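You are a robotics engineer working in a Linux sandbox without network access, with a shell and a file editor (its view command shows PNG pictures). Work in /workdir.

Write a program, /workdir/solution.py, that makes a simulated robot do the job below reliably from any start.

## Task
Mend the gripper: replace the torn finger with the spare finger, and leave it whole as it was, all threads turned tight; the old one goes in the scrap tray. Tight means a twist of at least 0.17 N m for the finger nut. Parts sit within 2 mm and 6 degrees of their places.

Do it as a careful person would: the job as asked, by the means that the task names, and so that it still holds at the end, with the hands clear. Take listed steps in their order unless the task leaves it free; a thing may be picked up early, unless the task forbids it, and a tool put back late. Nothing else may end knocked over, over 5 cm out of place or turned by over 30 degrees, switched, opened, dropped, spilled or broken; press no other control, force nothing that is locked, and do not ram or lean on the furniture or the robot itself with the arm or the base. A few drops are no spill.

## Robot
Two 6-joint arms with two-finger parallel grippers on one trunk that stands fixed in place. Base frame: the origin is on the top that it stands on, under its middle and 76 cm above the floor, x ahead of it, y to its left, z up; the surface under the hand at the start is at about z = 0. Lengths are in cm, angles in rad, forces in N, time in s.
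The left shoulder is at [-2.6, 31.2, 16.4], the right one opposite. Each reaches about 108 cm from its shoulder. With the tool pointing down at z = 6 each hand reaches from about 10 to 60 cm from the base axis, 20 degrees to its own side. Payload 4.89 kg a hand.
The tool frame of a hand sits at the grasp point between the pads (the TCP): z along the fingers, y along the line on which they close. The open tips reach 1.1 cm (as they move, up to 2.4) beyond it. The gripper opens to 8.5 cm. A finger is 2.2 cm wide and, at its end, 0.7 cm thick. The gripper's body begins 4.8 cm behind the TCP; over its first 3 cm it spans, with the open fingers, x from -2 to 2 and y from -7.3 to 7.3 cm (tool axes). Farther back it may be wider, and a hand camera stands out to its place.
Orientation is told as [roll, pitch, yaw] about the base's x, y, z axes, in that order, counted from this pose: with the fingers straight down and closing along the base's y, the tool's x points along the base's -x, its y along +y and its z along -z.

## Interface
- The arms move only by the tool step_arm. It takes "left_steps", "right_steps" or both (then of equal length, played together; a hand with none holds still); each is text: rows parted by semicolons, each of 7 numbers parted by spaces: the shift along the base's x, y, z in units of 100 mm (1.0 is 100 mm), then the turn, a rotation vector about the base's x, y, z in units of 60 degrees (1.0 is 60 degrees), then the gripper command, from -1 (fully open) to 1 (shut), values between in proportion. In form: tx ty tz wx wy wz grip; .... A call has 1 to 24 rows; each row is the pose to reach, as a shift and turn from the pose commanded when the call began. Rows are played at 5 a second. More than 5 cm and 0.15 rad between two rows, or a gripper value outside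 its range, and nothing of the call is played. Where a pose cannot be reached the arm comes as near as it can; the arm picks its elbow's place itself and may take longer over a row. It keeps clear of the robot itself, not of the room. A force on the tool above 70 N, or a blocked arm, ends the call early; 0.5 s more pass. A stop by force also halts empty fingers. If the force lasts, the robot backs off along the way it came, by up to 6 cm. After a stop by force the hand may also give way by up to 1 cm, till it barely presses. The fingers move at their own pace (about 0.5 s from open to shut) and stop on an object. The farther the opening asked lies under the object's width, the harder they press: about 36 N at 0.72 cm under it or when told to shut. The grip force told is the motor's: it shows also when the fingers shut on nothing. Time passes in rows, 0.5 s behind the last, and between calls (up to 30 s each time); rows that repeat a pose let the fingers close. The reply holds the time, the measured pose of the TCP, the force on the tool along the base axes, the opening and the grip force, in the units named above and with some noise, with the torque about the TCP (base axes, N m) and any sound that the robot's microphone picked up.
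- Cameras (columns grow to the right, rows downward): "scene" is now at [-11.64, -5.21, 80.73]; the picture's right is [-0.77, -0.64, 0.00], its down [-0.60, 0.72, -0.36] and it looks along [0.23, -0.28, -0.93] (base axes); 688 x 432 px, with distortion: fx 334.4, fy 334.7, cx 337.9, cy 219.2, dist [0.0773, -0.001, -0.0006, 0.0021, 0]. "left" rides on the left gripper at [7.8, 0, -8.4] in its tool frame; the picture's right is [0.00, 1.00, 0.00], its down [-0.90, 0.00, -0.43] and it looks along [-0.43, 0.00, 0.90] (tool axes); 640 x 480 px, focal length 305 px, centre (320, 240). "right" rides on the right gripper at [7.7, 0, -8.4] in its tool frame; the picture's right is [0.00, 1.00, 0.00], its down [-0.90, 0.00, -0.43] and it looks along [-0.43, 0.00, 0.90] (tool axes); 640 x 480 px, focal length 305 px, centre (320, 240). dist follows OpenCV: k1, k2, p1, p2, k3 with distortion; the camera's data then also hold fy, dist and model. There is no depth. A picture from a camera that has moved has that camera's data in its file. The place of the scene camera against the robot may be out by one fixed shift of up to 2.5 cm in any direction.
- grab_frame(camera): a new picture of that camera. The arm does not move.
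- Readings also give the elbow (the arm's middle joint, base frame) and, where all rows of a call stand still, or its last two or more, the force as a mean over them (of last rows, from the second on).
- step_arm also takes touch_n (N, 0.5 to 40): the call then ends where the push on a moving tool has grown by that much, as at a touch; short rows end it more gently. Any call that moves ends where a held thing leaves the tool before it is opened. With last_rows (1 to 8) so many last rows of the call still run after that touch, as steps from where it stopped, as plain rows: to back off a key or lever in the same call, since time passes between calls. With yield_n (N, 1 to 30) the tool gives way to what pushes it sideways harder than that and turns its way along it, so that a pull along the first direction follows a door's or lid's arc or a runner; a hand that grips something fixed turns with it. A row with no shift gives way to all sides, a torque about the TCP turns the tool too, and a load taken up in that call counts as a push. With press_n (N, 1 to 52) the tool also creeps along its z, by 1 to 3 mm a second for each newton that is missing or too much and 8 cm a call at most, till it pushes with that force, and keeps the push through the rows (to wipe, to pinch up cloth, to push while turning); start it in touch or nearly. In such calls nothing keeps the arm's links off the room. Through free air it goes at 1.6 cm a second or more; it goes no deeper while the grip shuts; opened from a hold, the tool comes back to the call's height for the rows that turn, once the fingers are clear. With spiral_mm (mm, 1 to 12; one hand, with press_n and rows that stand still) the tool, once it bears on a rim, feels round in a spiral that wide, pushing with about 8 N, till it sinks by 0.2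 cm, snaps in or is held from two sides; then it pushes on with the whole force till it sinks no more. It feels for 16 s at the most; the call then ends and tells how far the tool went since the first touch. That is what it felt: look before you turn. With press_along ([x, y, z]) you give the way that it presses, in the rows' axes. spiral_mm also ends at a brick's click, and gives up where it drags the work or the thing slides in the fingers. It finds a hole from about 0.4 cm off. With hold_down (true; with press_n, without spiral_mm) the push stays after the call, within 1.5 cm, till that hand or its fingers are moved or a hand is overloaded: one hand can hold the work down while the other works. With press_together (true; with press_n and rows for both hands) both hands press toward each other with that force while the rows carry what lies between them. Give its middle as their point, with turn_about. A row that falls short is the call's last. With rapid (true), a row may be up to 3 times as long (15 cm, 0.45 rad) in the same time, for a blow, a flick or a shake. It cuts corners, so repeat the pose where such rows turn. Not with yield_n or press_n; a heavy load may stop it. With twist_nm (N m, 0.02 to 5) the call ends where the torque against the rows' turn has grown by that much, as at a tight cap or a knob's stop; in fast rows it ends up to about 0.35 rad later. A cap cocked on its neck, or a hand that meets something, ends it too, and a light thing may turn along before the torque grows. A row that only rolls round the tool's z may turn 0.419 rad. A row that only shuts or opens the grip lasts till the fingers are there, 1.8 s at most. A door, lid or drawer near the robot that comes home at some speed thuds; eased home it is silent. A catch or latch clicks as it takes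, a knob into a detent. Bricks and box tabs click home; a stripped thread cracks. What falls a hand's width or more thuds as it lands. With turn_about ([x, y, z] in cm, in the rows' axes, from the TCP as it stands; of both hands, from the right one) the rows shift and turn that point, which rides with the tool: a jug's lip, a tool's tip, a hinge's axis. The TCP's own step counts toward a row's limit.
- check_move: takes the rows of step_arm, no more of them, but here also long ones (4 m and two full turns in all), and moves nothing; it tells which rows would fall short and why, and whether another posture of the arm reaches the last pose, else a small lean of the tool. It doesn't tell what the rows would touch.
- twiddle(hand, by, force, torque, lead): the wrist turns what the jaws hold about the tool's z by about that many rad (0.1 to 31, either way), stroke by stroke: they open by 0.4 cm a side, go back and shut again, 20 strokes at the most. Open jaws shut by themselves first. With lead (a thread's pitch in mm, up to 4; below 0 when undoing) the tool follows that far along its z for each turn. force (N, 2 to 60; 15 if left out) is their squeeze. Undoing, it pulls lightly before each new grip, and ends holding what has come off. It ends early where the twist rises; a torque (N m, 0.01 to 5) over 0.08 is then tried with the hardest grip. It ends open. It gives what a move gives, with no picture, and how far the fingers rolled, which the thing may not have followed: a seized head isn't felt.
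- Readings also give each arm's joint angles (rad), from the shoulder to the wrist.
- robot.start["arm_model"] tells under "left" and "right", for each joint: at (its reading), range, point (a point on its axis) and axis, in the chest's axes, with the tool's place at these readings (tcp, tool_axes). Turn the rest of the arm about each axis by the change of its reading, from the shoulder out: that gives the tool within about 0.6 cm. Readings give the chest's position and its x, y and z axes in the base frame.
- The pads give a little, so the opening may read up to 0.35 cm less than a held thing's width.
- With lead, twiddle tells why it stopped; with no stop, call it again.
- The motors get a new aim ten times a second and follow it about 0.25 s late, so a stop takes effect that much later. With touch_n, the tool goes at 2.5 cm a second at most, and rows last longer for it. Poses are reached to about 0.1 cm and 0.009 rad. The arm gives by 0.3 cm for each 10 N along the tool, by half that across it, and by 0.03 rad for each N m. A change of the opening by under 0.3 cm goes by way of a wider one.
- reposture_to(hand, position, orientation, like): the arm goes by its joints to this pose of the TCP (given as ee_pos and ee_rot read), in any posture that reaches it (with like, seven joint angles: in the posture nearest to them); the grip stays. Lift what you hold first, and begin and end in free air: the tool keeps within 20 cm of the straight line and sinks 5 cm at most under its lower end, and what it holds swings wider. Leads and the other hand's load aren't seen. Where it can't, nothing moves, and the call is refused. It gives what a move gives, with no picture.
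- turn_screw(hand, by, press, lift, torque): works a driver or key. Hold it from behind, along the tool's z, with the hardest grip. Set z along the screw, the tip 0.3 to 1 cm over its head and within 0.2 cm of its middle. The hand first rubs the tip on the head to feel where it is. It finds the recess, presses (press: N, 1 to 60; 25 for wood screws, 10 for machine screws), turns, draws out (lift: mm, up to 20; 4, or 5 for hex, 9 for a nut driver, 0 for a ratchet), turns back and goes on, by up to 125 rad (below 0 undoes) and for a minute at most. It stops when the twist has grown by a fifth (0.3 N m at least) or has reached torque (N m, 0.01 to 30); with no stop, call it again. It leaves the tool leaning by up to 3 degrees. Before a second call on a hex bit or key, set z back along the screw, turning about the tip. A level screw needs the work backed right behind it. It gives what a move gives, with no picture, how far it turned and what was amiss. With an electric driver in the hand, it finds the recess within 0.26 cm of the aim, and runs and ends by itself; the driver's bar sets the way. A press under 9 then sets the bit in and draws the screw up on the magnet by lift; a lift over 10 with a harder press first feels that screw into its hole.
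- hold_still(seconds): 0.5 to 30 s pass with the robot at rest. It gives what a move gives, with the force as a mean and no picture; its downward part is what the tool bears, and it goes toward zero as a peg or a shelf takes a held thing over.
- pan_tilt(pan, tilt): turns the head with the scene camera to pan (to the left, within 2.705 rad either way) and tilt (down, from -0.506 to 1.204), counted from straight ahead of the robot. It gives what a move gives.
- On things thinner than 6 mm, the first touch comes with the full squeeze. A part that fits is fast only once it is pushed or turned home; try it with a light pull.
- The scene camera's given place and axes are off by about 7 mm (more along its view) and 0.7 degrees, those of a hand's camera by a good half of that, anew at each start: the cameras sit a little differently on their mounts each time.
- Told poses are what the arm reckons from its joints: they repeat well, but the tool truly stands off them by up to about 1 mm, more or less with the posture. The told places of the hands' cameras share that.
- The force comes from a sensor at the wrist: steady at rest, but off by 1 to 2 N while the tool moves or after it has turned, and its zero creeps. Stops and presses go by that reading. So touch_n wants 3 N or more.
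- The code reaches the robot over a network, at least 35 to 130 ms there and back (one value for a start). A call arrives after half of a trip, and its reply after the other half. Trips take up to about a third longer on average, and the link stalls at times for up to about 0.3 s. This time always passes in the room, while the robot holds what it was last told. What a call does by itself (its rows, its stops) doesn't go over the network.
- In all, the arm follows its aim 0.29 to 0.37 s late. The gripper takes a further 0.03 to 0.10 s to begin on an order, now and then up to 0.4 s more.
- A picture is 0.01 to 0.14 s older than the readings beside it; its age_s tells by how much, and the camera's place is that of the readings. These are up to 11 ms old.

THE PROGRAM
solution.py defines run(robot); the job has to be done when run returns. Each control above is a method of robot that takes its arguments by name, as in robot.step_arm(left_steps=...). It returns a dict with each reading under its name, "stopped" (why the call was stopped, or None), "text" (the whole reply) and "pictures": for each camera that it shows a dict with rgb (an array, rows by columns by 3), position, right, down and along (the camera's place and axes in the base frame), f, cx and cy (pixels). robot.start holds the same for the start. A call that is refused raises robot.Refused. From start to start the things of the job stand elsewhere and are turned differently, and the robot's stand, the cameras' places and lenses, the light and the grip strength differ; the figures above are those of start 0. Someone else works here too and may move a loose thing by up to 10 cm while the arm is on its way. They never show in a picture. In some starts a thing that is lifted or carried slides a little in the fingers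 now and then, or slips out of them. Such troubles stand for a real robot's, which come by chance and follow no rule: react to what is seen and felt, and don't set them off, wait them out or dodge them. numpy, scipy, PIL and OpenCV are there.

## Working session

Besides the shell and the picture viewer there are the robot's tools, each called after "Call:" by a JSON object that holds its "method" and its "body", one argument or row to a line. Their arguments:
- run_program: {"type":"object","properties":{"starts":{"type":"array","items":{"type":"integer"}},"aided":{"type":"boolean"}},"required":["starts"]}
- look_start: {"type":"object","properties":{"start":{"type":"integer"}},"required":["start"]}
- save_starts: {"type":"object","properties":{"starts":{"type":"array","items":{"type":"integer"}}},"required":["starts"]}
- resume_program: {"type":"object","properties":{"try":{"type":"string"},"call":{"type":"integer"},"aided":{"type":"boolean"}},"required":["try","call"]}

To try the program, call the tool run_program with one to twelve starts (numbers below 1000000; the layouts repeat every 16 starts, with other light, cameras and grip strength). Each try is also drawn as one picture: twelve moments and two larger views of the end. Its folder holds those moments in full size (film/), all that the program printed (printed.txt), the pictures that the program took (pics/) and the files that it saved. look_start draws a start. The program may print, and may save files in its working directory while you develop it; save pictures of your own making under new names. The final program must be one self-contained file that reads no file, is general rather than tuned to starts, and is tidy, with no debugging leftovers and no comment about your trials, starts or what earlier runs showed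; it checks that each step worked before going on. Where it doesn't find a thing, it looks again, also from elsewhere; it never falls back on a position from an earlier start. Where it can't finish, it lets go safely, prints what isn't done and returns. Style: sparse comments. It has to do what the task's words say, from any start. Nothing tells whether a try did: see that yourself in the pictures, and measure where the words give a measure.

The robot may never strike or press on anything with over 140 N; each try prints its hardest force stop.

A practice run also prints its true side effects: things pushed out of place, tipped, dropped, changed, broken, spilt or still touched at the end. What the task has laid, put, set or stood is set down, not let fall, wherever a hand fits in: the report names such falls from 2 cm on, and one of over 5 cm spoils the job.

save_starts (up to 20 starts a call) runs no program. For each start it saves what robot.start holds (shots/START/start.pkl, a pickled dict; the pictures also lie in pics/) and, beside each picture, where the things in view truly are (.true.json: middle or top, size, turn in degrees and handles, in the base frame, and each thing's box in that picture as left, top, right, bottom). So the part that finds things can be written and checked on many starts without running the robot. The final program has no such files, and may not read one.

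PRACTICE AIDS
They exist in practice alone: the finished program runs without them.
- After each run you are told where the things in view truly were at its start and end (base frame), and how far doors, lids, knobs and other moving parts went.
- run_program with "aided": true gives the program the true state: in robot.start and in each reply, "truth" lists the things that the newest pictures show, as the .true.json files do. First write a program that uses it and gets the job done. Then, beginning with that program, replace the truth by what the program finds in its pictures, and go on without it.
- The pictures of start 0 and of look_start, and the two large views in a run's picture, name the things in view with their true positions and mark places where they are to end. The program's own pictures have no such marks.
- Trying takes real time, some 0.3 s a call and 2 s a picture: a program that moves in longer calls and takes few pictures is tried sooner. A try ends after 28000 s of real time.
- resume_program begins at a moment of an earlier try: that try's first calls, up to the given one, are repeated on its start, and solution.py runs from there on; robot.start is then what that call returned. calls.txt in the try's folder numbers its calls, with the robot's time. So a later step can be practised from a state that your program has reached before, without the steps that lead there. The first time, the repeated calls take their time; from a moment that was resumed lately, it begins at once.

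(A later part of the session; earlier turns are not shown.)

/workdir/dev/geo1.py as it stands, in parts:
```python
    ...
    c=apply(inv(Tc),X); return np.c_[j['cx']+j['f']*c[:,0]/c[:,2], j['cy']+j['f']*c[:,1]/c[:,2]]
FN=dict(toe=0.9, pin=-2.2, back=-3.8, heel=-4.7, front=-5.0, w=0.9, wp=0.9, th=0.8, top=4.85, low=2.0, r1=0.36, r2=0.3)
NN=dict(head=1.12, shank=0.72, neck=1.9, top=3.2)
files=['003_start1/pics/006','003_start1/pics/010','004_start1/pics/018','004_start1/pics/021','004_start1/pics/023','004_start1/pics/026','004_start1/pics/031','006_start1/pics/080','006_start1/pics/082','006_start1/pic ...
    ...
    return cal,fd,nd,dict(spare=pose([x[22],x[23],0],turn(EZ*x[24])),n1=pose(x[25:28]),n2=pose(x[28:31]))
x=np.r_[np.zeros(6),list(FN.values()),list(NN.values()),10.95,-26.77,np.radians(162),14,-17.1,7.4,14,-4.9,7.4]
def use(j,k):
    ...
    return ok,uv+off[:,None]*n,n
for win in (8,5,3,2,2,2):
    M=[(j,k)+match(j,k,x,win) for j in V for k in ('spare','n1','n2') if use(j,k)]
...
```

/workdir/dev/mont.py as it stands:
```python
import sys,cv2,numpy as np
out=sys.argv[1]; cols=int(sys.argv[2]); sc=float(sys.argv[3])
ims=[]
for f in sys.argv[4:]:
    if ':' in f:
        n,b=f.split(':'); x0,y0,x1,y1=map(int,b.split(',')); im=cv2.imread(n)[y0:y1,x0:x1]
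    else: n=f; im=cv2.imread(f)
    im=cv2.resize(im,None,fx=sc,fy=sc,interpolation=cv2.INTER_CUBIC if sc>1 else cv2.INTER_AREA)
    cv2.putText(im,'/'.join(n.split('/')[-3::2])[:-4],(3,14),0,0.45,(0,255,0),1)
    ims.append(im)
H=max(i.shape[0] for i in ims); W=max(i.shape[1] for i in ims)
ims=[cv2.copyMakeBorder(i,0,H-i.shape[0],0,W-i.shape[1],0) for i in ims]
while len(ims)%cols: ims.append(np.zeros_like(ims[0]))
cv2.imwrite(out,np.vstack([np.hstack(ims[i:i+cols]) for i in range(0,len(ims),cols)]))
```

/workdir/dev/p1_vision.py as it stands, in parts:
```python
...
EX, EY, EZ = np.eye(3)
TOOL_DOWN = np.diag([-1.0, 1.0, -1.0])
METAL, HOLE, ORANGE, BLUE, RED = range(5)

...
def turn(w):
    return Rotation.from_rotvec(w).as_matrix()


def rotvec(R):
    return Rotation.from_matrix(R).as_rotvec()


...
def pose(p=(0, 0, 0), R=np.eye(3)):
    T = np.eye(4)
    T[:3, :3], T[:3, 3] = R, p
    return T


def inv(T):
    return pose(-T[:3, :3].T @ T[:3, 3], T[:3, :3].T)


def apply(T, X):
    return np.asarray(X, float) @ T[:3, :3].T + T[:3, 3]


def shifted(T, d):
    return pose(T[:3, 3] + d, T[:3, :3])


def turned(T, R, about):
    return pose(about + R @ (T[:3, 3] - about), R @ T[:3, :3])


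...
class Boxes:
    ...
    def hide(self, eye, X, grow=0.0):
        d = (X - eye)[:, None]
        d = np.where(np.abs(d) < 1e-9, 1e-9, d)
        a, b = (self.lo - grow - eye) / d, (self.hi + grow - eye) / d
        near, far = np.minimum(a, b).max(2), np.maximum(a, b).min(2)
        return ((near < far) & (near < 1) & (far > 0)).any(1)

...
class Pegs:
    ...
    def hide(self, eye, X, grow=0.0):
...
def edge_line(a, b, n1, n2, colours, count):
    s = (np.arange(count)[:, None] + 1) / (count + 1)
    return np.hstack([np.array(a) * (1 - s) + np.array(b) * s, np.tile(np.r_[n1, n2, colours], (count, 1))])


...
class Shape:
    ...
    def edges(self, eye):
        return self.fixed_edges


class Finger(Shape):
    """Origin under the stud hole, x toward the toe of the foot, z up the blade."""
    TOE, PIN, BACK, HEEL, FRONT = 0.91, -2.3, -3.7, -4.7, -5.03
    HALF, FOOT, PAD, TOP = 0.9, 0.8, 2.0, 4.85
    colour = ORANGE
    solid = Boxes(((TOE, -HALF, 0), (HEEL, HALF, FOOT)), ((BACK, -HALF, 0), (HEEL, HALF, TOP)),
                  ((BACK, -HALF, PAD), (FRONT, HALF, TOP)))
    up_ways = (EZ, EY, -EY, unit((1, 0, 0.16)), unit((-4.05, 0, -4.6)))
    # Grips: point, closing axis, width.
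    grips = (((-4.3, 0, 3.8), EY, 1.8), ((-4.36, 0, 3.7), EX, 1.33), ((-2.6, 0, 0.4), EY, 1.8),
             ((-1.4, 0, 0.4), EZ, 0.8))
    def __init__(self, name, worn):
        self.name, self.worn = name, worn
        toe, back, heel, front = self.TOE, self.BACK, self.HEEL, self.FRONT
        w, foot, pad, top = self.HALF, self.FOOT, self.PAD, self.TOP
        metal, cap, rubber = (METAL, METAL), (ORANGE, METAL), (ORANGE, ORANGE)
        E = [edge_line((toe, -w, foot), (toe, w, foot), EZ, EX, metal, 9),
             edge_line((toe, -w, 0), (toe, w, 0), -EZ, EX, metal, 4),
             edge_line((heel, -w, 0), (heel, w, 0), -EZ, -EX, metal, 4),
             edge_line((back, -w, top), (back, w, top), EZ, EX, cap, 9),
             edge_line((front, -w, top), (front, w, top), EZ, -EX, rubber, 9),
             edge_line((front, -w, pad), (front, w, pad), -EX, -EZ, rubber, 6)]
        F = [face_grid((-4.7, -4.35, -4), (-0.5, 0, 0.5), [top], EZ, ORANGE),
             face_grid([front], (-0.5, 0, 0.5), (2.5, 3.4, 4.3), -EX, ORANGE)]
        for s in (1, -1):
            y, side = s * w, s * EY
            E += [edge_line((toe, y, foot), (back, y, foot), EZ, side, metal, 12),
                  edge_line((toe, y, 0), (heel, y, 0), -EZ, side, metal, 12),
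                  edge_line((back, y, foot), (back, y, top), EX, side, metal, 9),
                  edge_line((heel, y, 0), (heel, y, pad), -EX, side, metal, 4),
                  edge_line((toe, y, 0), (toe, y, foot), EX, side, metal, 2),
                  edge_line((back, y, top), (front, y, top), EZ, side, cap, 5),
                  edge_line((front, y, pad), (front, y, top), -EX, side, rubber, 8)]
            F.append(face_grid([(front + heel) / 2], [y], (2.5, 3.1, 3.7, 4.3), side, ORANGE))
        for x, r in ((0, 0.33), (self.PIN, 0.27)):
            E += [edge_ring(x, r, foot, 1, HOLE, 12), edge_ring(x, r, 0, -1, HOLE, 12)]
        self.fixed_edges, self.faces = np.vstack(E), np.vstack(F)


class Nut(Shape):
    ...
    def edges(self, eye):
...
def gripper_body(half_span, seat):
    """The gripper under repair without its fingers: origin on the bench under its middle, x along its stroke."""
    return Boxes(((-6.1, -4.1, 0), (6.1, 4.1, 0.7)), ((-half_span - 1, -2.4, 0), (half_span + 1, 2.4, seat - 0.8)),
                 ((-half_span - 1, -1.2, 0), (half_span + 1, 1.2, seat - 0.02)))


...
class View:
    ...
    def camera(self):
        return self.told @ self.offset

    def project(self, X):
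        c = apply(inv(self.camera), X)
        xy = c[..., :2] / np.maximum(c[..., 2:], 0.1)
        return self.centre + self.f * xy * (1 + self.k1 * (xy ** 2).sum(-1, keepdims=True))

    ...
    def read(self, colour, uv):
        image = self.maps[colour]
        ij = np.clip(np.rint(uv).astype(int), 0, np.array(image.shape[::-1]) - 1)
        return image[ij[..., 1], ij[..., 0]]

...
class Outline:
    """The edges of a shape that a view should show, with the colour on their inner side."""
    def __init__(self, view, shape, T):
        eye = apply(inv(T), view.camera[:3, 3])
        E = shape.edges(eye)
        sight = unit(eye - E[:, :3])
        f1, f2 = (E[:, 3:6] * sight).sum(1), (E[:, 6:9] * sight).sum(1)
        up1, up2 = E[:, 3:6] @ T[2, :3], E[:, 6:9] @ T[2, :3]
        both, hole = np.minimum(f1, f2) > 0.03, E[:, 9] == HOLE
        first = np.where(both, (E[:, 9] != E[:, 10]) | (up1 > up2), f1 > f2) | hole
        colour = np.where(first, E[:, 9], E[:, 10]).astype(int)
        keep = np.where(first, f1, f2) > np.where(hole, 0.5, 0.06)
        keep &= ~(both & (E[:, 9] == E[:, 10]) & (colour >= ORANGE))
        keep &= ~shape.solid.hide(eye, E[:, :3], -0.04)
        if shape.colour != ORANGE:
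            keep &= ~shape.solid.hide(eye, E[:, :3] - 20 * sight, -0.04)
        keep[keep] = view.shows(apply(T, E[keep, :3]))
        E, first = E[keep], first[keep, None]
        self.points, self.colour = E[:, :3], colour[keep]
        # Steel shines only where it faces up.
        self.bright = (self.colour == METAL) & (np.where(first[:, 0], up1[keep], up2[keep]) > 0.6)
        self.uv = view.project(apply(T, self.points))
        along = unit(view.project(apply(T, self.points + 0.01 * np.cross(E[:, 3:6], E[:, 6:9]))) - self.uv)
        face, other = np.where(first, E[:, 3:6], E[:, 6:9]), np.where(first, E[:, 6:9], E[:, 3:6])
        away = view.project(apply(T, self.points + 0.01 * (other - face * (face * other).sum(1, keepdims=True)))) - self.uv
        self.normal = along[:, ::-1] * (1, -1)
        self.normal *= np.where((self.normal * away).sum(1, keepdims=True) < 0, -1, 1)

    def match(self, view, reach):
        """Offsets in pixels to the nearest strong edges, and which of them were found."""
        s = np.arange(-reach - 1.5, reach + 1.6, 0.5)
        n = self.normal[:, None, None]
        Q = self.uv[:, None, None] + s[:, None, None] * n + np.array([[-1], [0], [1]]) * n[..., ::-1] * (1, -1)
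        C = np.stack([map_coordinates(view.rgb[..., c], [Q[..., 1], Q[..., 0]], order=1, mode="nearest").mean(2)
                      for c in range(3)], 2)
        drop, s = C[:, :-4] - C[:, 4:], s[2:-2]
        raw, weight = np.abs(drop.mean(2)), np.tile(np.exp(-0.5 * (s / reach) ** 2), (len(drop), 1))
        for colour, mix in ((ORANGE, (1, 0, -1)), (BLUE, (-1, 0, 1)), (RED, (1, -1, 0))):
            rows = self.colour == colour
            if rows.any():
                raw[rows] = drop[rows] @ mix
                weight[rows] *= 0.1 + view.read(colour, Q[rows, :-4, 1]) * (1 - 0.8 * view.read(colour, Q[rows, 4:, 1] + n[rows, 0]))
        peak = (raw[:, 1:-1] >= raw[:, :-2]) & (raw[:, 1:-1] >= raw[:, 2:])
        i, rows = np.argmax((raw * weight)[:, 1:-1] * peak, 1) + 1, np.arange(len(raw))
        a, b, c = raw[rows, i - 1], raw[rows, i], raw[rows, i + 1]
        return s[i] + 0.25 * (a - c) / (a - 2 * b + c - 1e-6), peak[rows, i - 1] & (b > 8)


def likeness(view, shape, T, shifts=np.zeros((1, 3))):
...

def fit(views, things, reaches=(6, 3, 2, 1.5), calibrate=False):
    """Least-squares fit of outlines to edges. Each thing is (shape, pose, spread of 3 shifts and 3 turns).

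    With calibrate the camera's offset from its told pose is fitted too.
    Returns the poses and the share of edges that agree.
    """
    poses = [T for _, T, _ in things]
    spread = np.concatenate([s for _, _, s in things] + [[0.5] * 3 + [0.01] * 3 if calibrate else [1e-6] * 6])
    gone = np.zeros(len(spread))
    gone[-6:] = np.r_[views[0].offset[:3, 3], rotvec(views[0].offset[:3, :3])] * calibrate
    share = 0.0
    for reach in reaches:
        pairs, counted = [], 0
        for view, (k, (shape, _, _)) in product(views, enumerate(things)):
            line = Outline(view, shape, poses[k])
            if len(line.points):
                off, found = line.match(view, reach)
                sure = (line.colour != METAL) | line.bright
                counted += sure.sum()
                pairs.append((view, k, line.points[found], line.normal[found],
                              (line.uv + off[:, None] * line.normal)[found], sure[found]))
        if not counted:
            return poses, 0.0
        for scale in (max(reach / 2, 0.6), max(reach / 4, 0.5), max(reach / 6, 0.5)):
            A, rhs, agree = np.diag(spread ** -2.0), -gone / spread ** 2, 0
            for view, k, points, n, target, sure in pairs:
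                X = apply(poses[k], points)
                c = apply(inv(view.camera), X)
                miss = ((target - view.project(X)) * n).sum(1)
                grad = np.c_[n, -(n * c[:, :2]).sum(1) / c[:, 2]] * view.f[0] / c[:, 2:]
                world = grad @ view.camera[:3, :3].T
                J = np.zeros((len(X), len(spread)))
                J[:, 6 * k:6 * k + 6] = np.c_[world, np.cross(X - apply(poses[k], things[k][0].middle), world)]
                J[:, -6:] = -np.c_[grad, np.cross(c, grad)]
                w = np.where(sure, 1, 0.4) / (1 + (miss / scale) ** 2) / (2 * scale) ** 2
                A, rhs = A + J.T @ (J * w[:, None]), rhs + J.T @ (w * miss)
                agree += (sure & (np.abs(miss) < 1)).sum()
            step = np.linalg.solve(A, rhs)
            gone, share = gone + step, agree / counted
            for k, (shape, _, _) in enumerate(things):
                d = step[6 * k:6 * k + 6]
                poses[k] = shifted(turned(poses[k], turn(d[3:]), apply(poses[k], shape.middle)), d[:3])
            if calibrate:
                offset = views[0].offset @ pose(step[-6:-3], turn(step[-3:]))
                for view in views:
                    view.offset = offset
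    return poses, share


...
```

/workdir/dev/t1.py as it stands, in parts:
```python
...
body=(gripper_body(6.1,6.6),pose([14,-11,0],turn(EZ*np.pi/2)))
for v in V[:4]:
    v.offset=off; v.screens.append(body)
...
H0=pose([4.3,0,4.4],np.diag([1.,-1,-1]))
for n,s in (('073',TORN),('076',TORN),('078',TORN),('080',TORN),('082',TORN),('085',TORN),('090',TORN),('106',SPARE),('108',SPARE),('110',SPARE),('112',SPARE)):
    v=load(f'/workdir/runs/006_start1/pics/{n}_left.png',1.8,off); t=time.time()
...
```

View /workdir/pics/a.png

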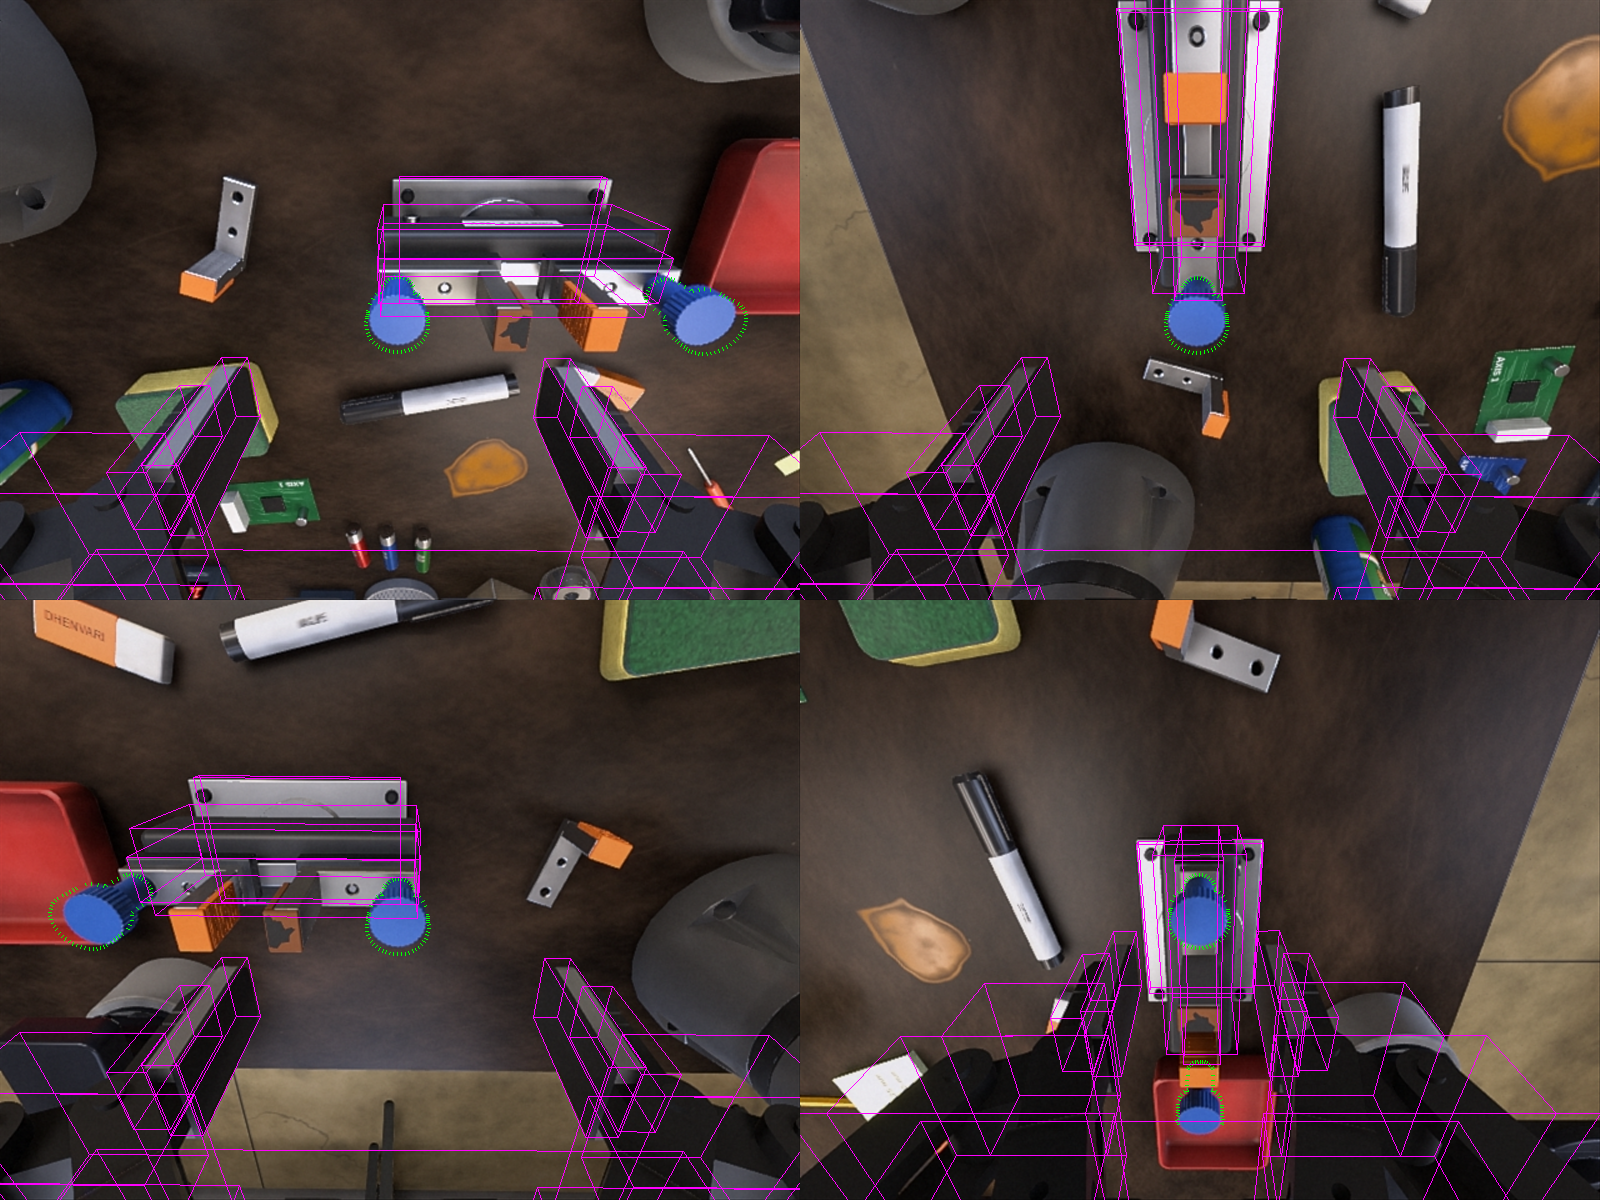

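View /workdir/pics/b.png

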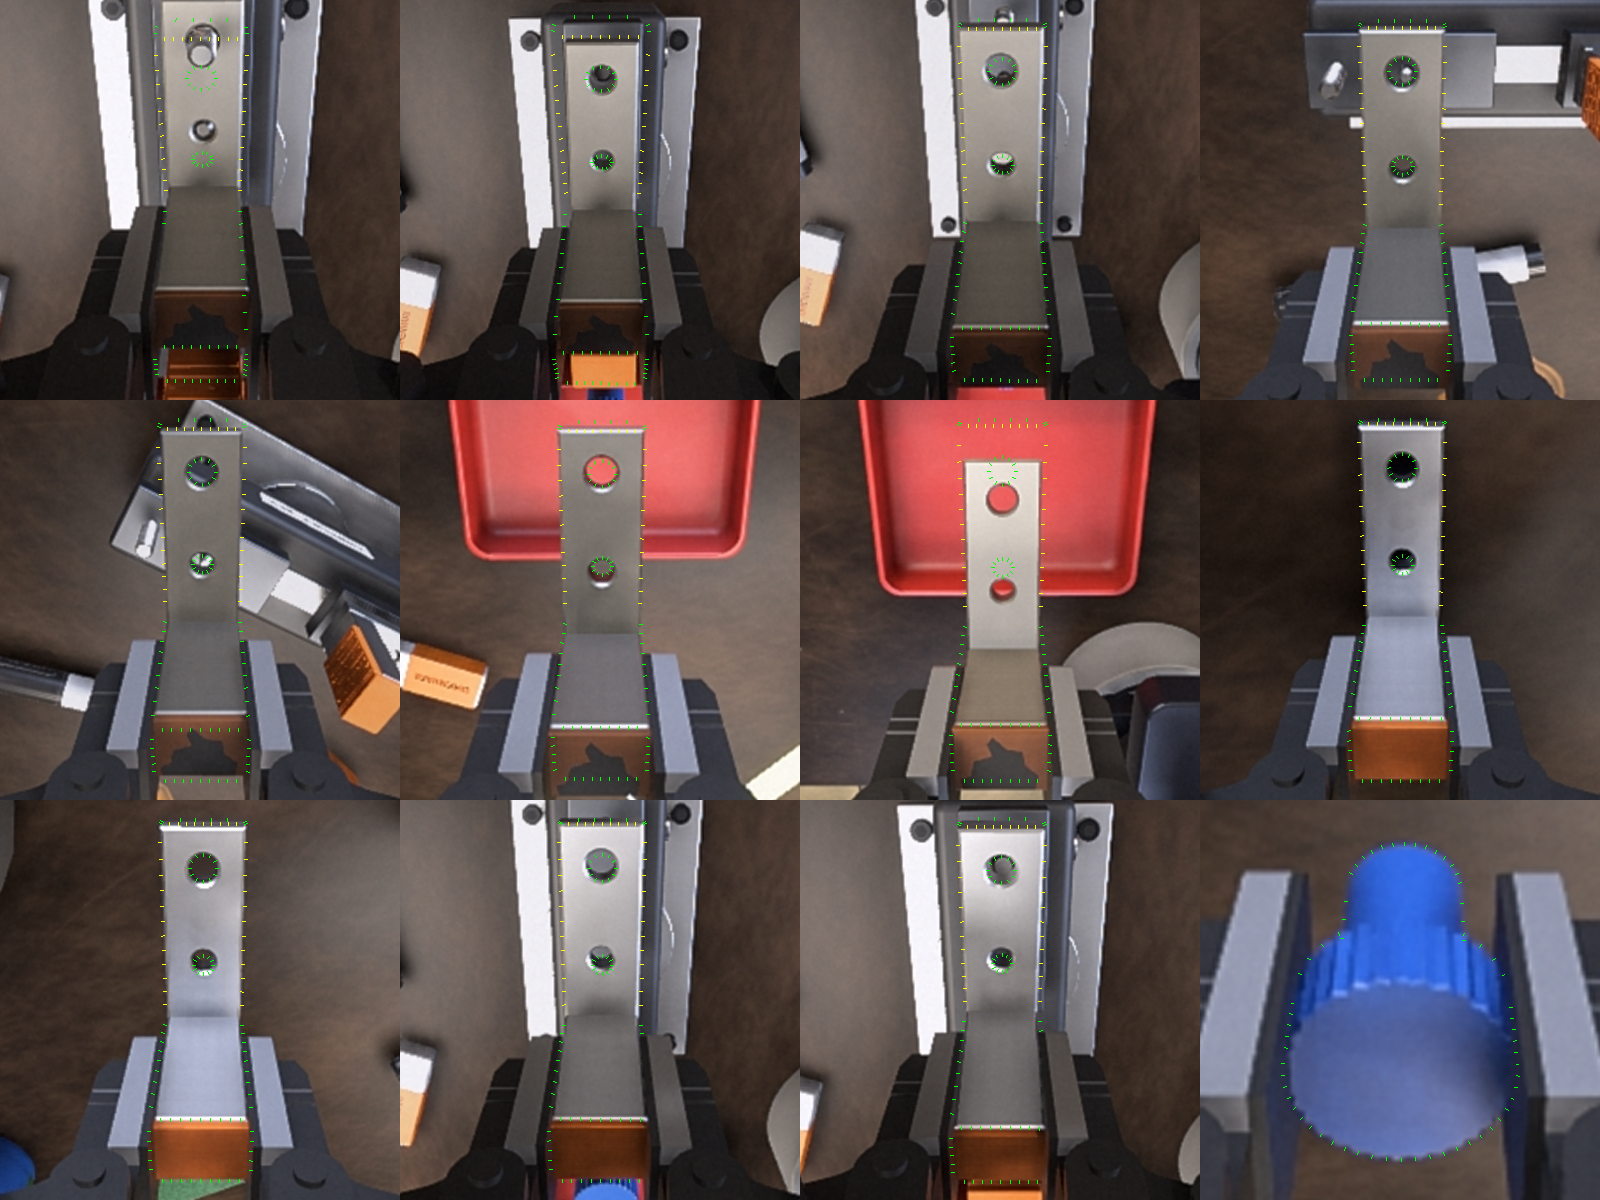

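```bash
cd /workdir; R=runs/006_start1/pics; python3 dev/mont.py pics/a.png 5 5 $R/104_left.png:285,140,349,370 $R/106_left.png:285,140,349,370 $R/108_left.png:285,140,349,370 $R/110_left.png:285,140,349,370 $R/090_left.png:285,140,349,370; sed -i 's/pin=-2.2, back=-3.8, heel=-4.7, front=-5.0, w=0.9, wp=0.9, th=0.8, top=4.85, low=2.0, r1=0.36, r2=0.3/pin=-2.4, back=-3.7, heel=-4.7, front=-5.0, w=0.9, wp=0.9, th=0.8, top=4.85, low=2.0, r1=0.33, r2=0.27/; s/np.zeros(6),list(FN/[.168,.134,.55,-.002,-.004,-.002],list(FN/; s/for win in (8,5,3,2,2,2)/for win in (3,2,2)/; s#pics/a.png#pics/c.png#; s/neck=1.9/neck=2.2/' dev/geo1.py; OMP_NUM_THREADS=1 python3 dev/geo1.py | sed 's/np.float64//g'
```

```text
3 1562 0.271536551498859
2 1590 0.24572208961745828
2 1598 0.22855543266677403
[ 0.168  0.133  0.544 -0.002 -0.004 -0.002] {'toe': (0.929), 'pin': (-2.2), 'back': (-3.712), 'heel': (-4.739), 'front': (-5.054), 'w': (0.897), 'wp': (0.919), 'th': (0.809), 'top': (4.836), 'low': (2.001), 'r1': (0.308), 'r2': (0.248)} {'head': (1.144), 'shank': (0.678), 'neck': (2.224), 'top': (3.152)} [ 10.975 -26.754   2.818  13.991 -17.098   7.503  13.982  -4.888   7.492] 161.44563520081772
```

View /workdir/pics/a.png

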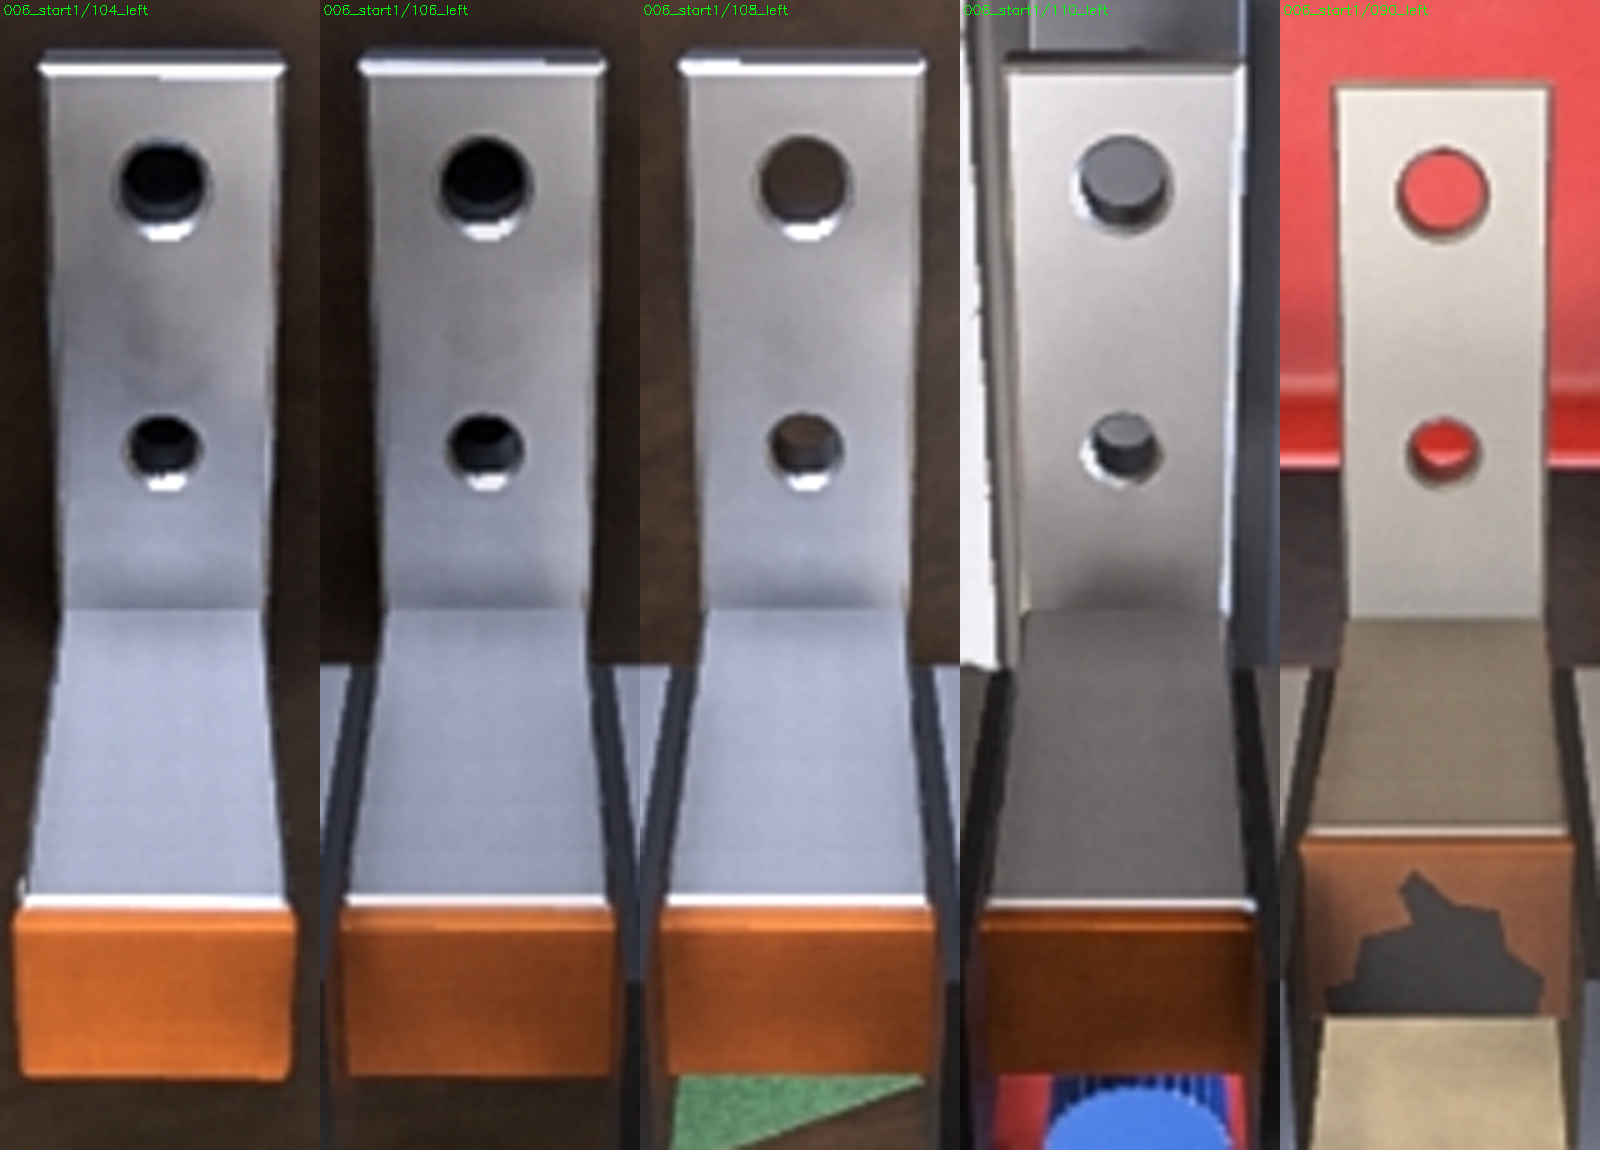

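```bash
cd /workdir/dev; python3 - <<'EOF'
s=open('p1_vision.py').read()
def rep(a,b):
    global s
    assert s.count(a)==1,(s.count(a),a)
    s=s.replace(a,b)
rep("METAL, HOLE, ORANGE, BLUE, RED = range(5)","METAL, HOLE, CREASE, ORANGE, BLUE, RED = range(6)")
rep("0.91, -2.3, -3.7, -4.7, -5.03","0.9, -2.2, -3.7, -4.7, -5.04")
rep("""             edge_line((back, -w, top), (back, w, top), EZ, EX, cap, 9),
""","""             edge_line((back, -w, foot), (back, w, foot), EZ, EX, (CREASE, CREASE), 9),
             edge_line((back - 0.01, -w, top - 0.06), (back - 0.01, w, top - 0.06), EZ, EX, cap, 9),
""")
rep("((0, 0.33), (self.PIN, 0.27))","((0, 0.375), (self.PIN, 0.31))")
rep("""        keep &= ~shape.solid.hide(eye, E[:, :3], -0.04)
""","""        keep &= (both | (colour != CREASE)) & ~shape.solid.hide(eye, E[:, :3], -0.07)
""")
rep("""        i, rows = np.argmax((raw * weight)[:, 1:-1] * peak, 1) + 1, np.arange(len(raw))
""","""        i, rows = np.argmax((raw * weight)[:, 1:-1] * peak, 1) + 1, np.arange(len(raw))
        # A hole's chamfer may be bright or dark; its outer edge is the first one met.
        outer = peak & (raw[:, 1:-1] > np.maximum(10, 0.25 * raw.max(1, keepdims=True)))
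        i = np.where((self.colour == HOLE) & outer.any(1), outer.argmax(1) + 1, i)
""")
a=s.index("def fit(views"); b=s.index("FLAT = ")
s=s[:a]+'''def fit(views, things, reaches=(6, 3, 2, 1.5), calibrate=False):
    """Least-squares fit of outlines to edges. Each thing is (shape, pose, spread of 3 shifts and 3 turns).

    Blur makes outlines look wider, so their bloom is fitted too; with calibrate, also the camera's
    offset from its told pose. Returns the poses and the share of edges that agree.
    """
    poses = [T for _, T, _ in things]
    spread = np.concatenate([s for _, _, s in things] + [[0.2, 0.1], [0.5] * 3 + [0.01] * 3 if calibrate else [1e-6] * 6])
    gone = np.zeros(len(spread))
    gone[-6:] = np.r_[views[0].offset[:3, 3], rotvec(views[0].offset[:3, :3])] * calibrate
    share = 0.0
    for reach in reaches:
        pairs = []
        for view, (k, (shape, _, _)) in product(views, enumerate(things)):
            line = Outline(view, shape, poses[k])
            if len(line.points):
                pairs.append((view, k, line, *line.match(view, reach)))
        counted = sum(line.sure.sum() for _, _, line, _, _ in pairs)
        if not counted:
            return poses, 0.0
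        for scale in (max(reach / 2, 0.6), max(reach / 4, 0.5), max(reach / 6, 0.5)):
            A, rhs, agree = np.diag(spread ** -2.0), -gone / spread ** 2, 0
            for view, k, line, off, found in pairs:
                X, n = apply(poses[k], line.points), line.normal
                c = apply(inv(view.camera), X)
                grad = np.c_[n, -(n * c[:, :2]).sum(1) / c[:, 2]] * view.f[0] / c[:, 2:]
                world = grad @ view.camera[:3, :3].T
                J = np.zeros((len(X), len(spread)))
                J[:, 6 * k:6 * k + 6] = np.c_[world, np.cross(X - apply(poses[k], things[k][0].middle), world)]
                J[:, -8:] = np.c_[line.colour == METAL, line.colour >= ORANGE, -grad, -np.cross(c, grad)]
                miss = off + ((line.uv - view.project(X)) * n).sum(1) - J[:, -8:-6] @ gone[-8:-6]
                w = found * np.where(line.sure, 1, 0.3) / (1 + (miss / scale) ** 2) / (2 * scale) ** 2
                A, rhs = A + J.T @ (J * w[:, None]), rhs + J.T @ (w * miss)
                agree += (line.sure & found & (np.abs(miss) < 1)).sum()
            step = np.linalg.solve(A, rhs)
            gone, share = gone + step, agree / counted
            for k, (shape, _, _) in enumerate(things):
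                d = step[6 * k:6 * k + 6]
                poses[k] = shifted(turned(poses[k], turn(d[3:]), apply(poses[k], shape.middle)), d[:3])
            if calibrate:
                offset = views[0].offset @ pose(step[-6:-3], turn(step[-3:]))
                for view in views:
                    view.offset = offset
    return poses, share


'''+s[b:]
rep("""        self.uv = view.project(apply(T, self.points))
""","""        self.sure = self.bright | (self.colour != METAL)
        self.uv = view.project(apply(T, self.points))
""")
rep("Boxes(((-6.1, -4.1, 0), (6.1, 4.1, 0.7)), ((-half_span - 1, -2.4, 0), (half_span + 1, 2.4, seat - 0.8)),\n                 ((-half_span - 1, -1.2, 0), (half_span + 1, 1.2, seat - 0.02)))",
    "Boxes(((-6.3, -4.1, 0), (6.3, 4.1, 0.7)), ((-half_span - 1.1, -2.4, 0), (half_span + 1.1, 2.4, seat - 0.8)),\n                 ((-half_span - 1.1, -1.2, 0), (half_span + 1.1, 1.2, seat - 0.02)))")
open('p1_vision.py','w').write(s)
EOF
sed -i "s/('073',TORN),('076',TORN),('078',TORN),('080',TORN),('082',TORN),('085',TORN),('090',TORN),/('104',SPARE),/; s/for v in V\[:4\]:/for v in V[:0]:/" t1.py;  OMP_NUM_THREADS=1 python3 t1.py | tail -6
```

```text
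104 0.02 0.85 [4.392 0.004 4.467] mid [ 12.936 -27.402   2.401] yaw 161.7 lean 1.5
106 0.02 0.86 [4.409 0.021 4.458] mid [ 12.924 -27.368   2.426] yaw 161.9 lean 1.6
108 0.14 0.79 [4.415 0.013 4.461] mid [ 12.94  -27.387  14.44 ] yaw 161.8 lean 1.6
110 0.14 0.77 [4.432 0.022 4.434] mid [ 14.035 -15.187  14.03 ] yaw -90.1 lean 1.0
112 0.14 0.57 [4.576 0.023 3.953] mid [ 14.025 -14.96   10.748] yaw -90.3 lean 3.8
0.8769230769230769 [-0.031  0.01   3.422] mid [ 14.034 -17.015  14.995] yaw -179.8 lean 2.2
```

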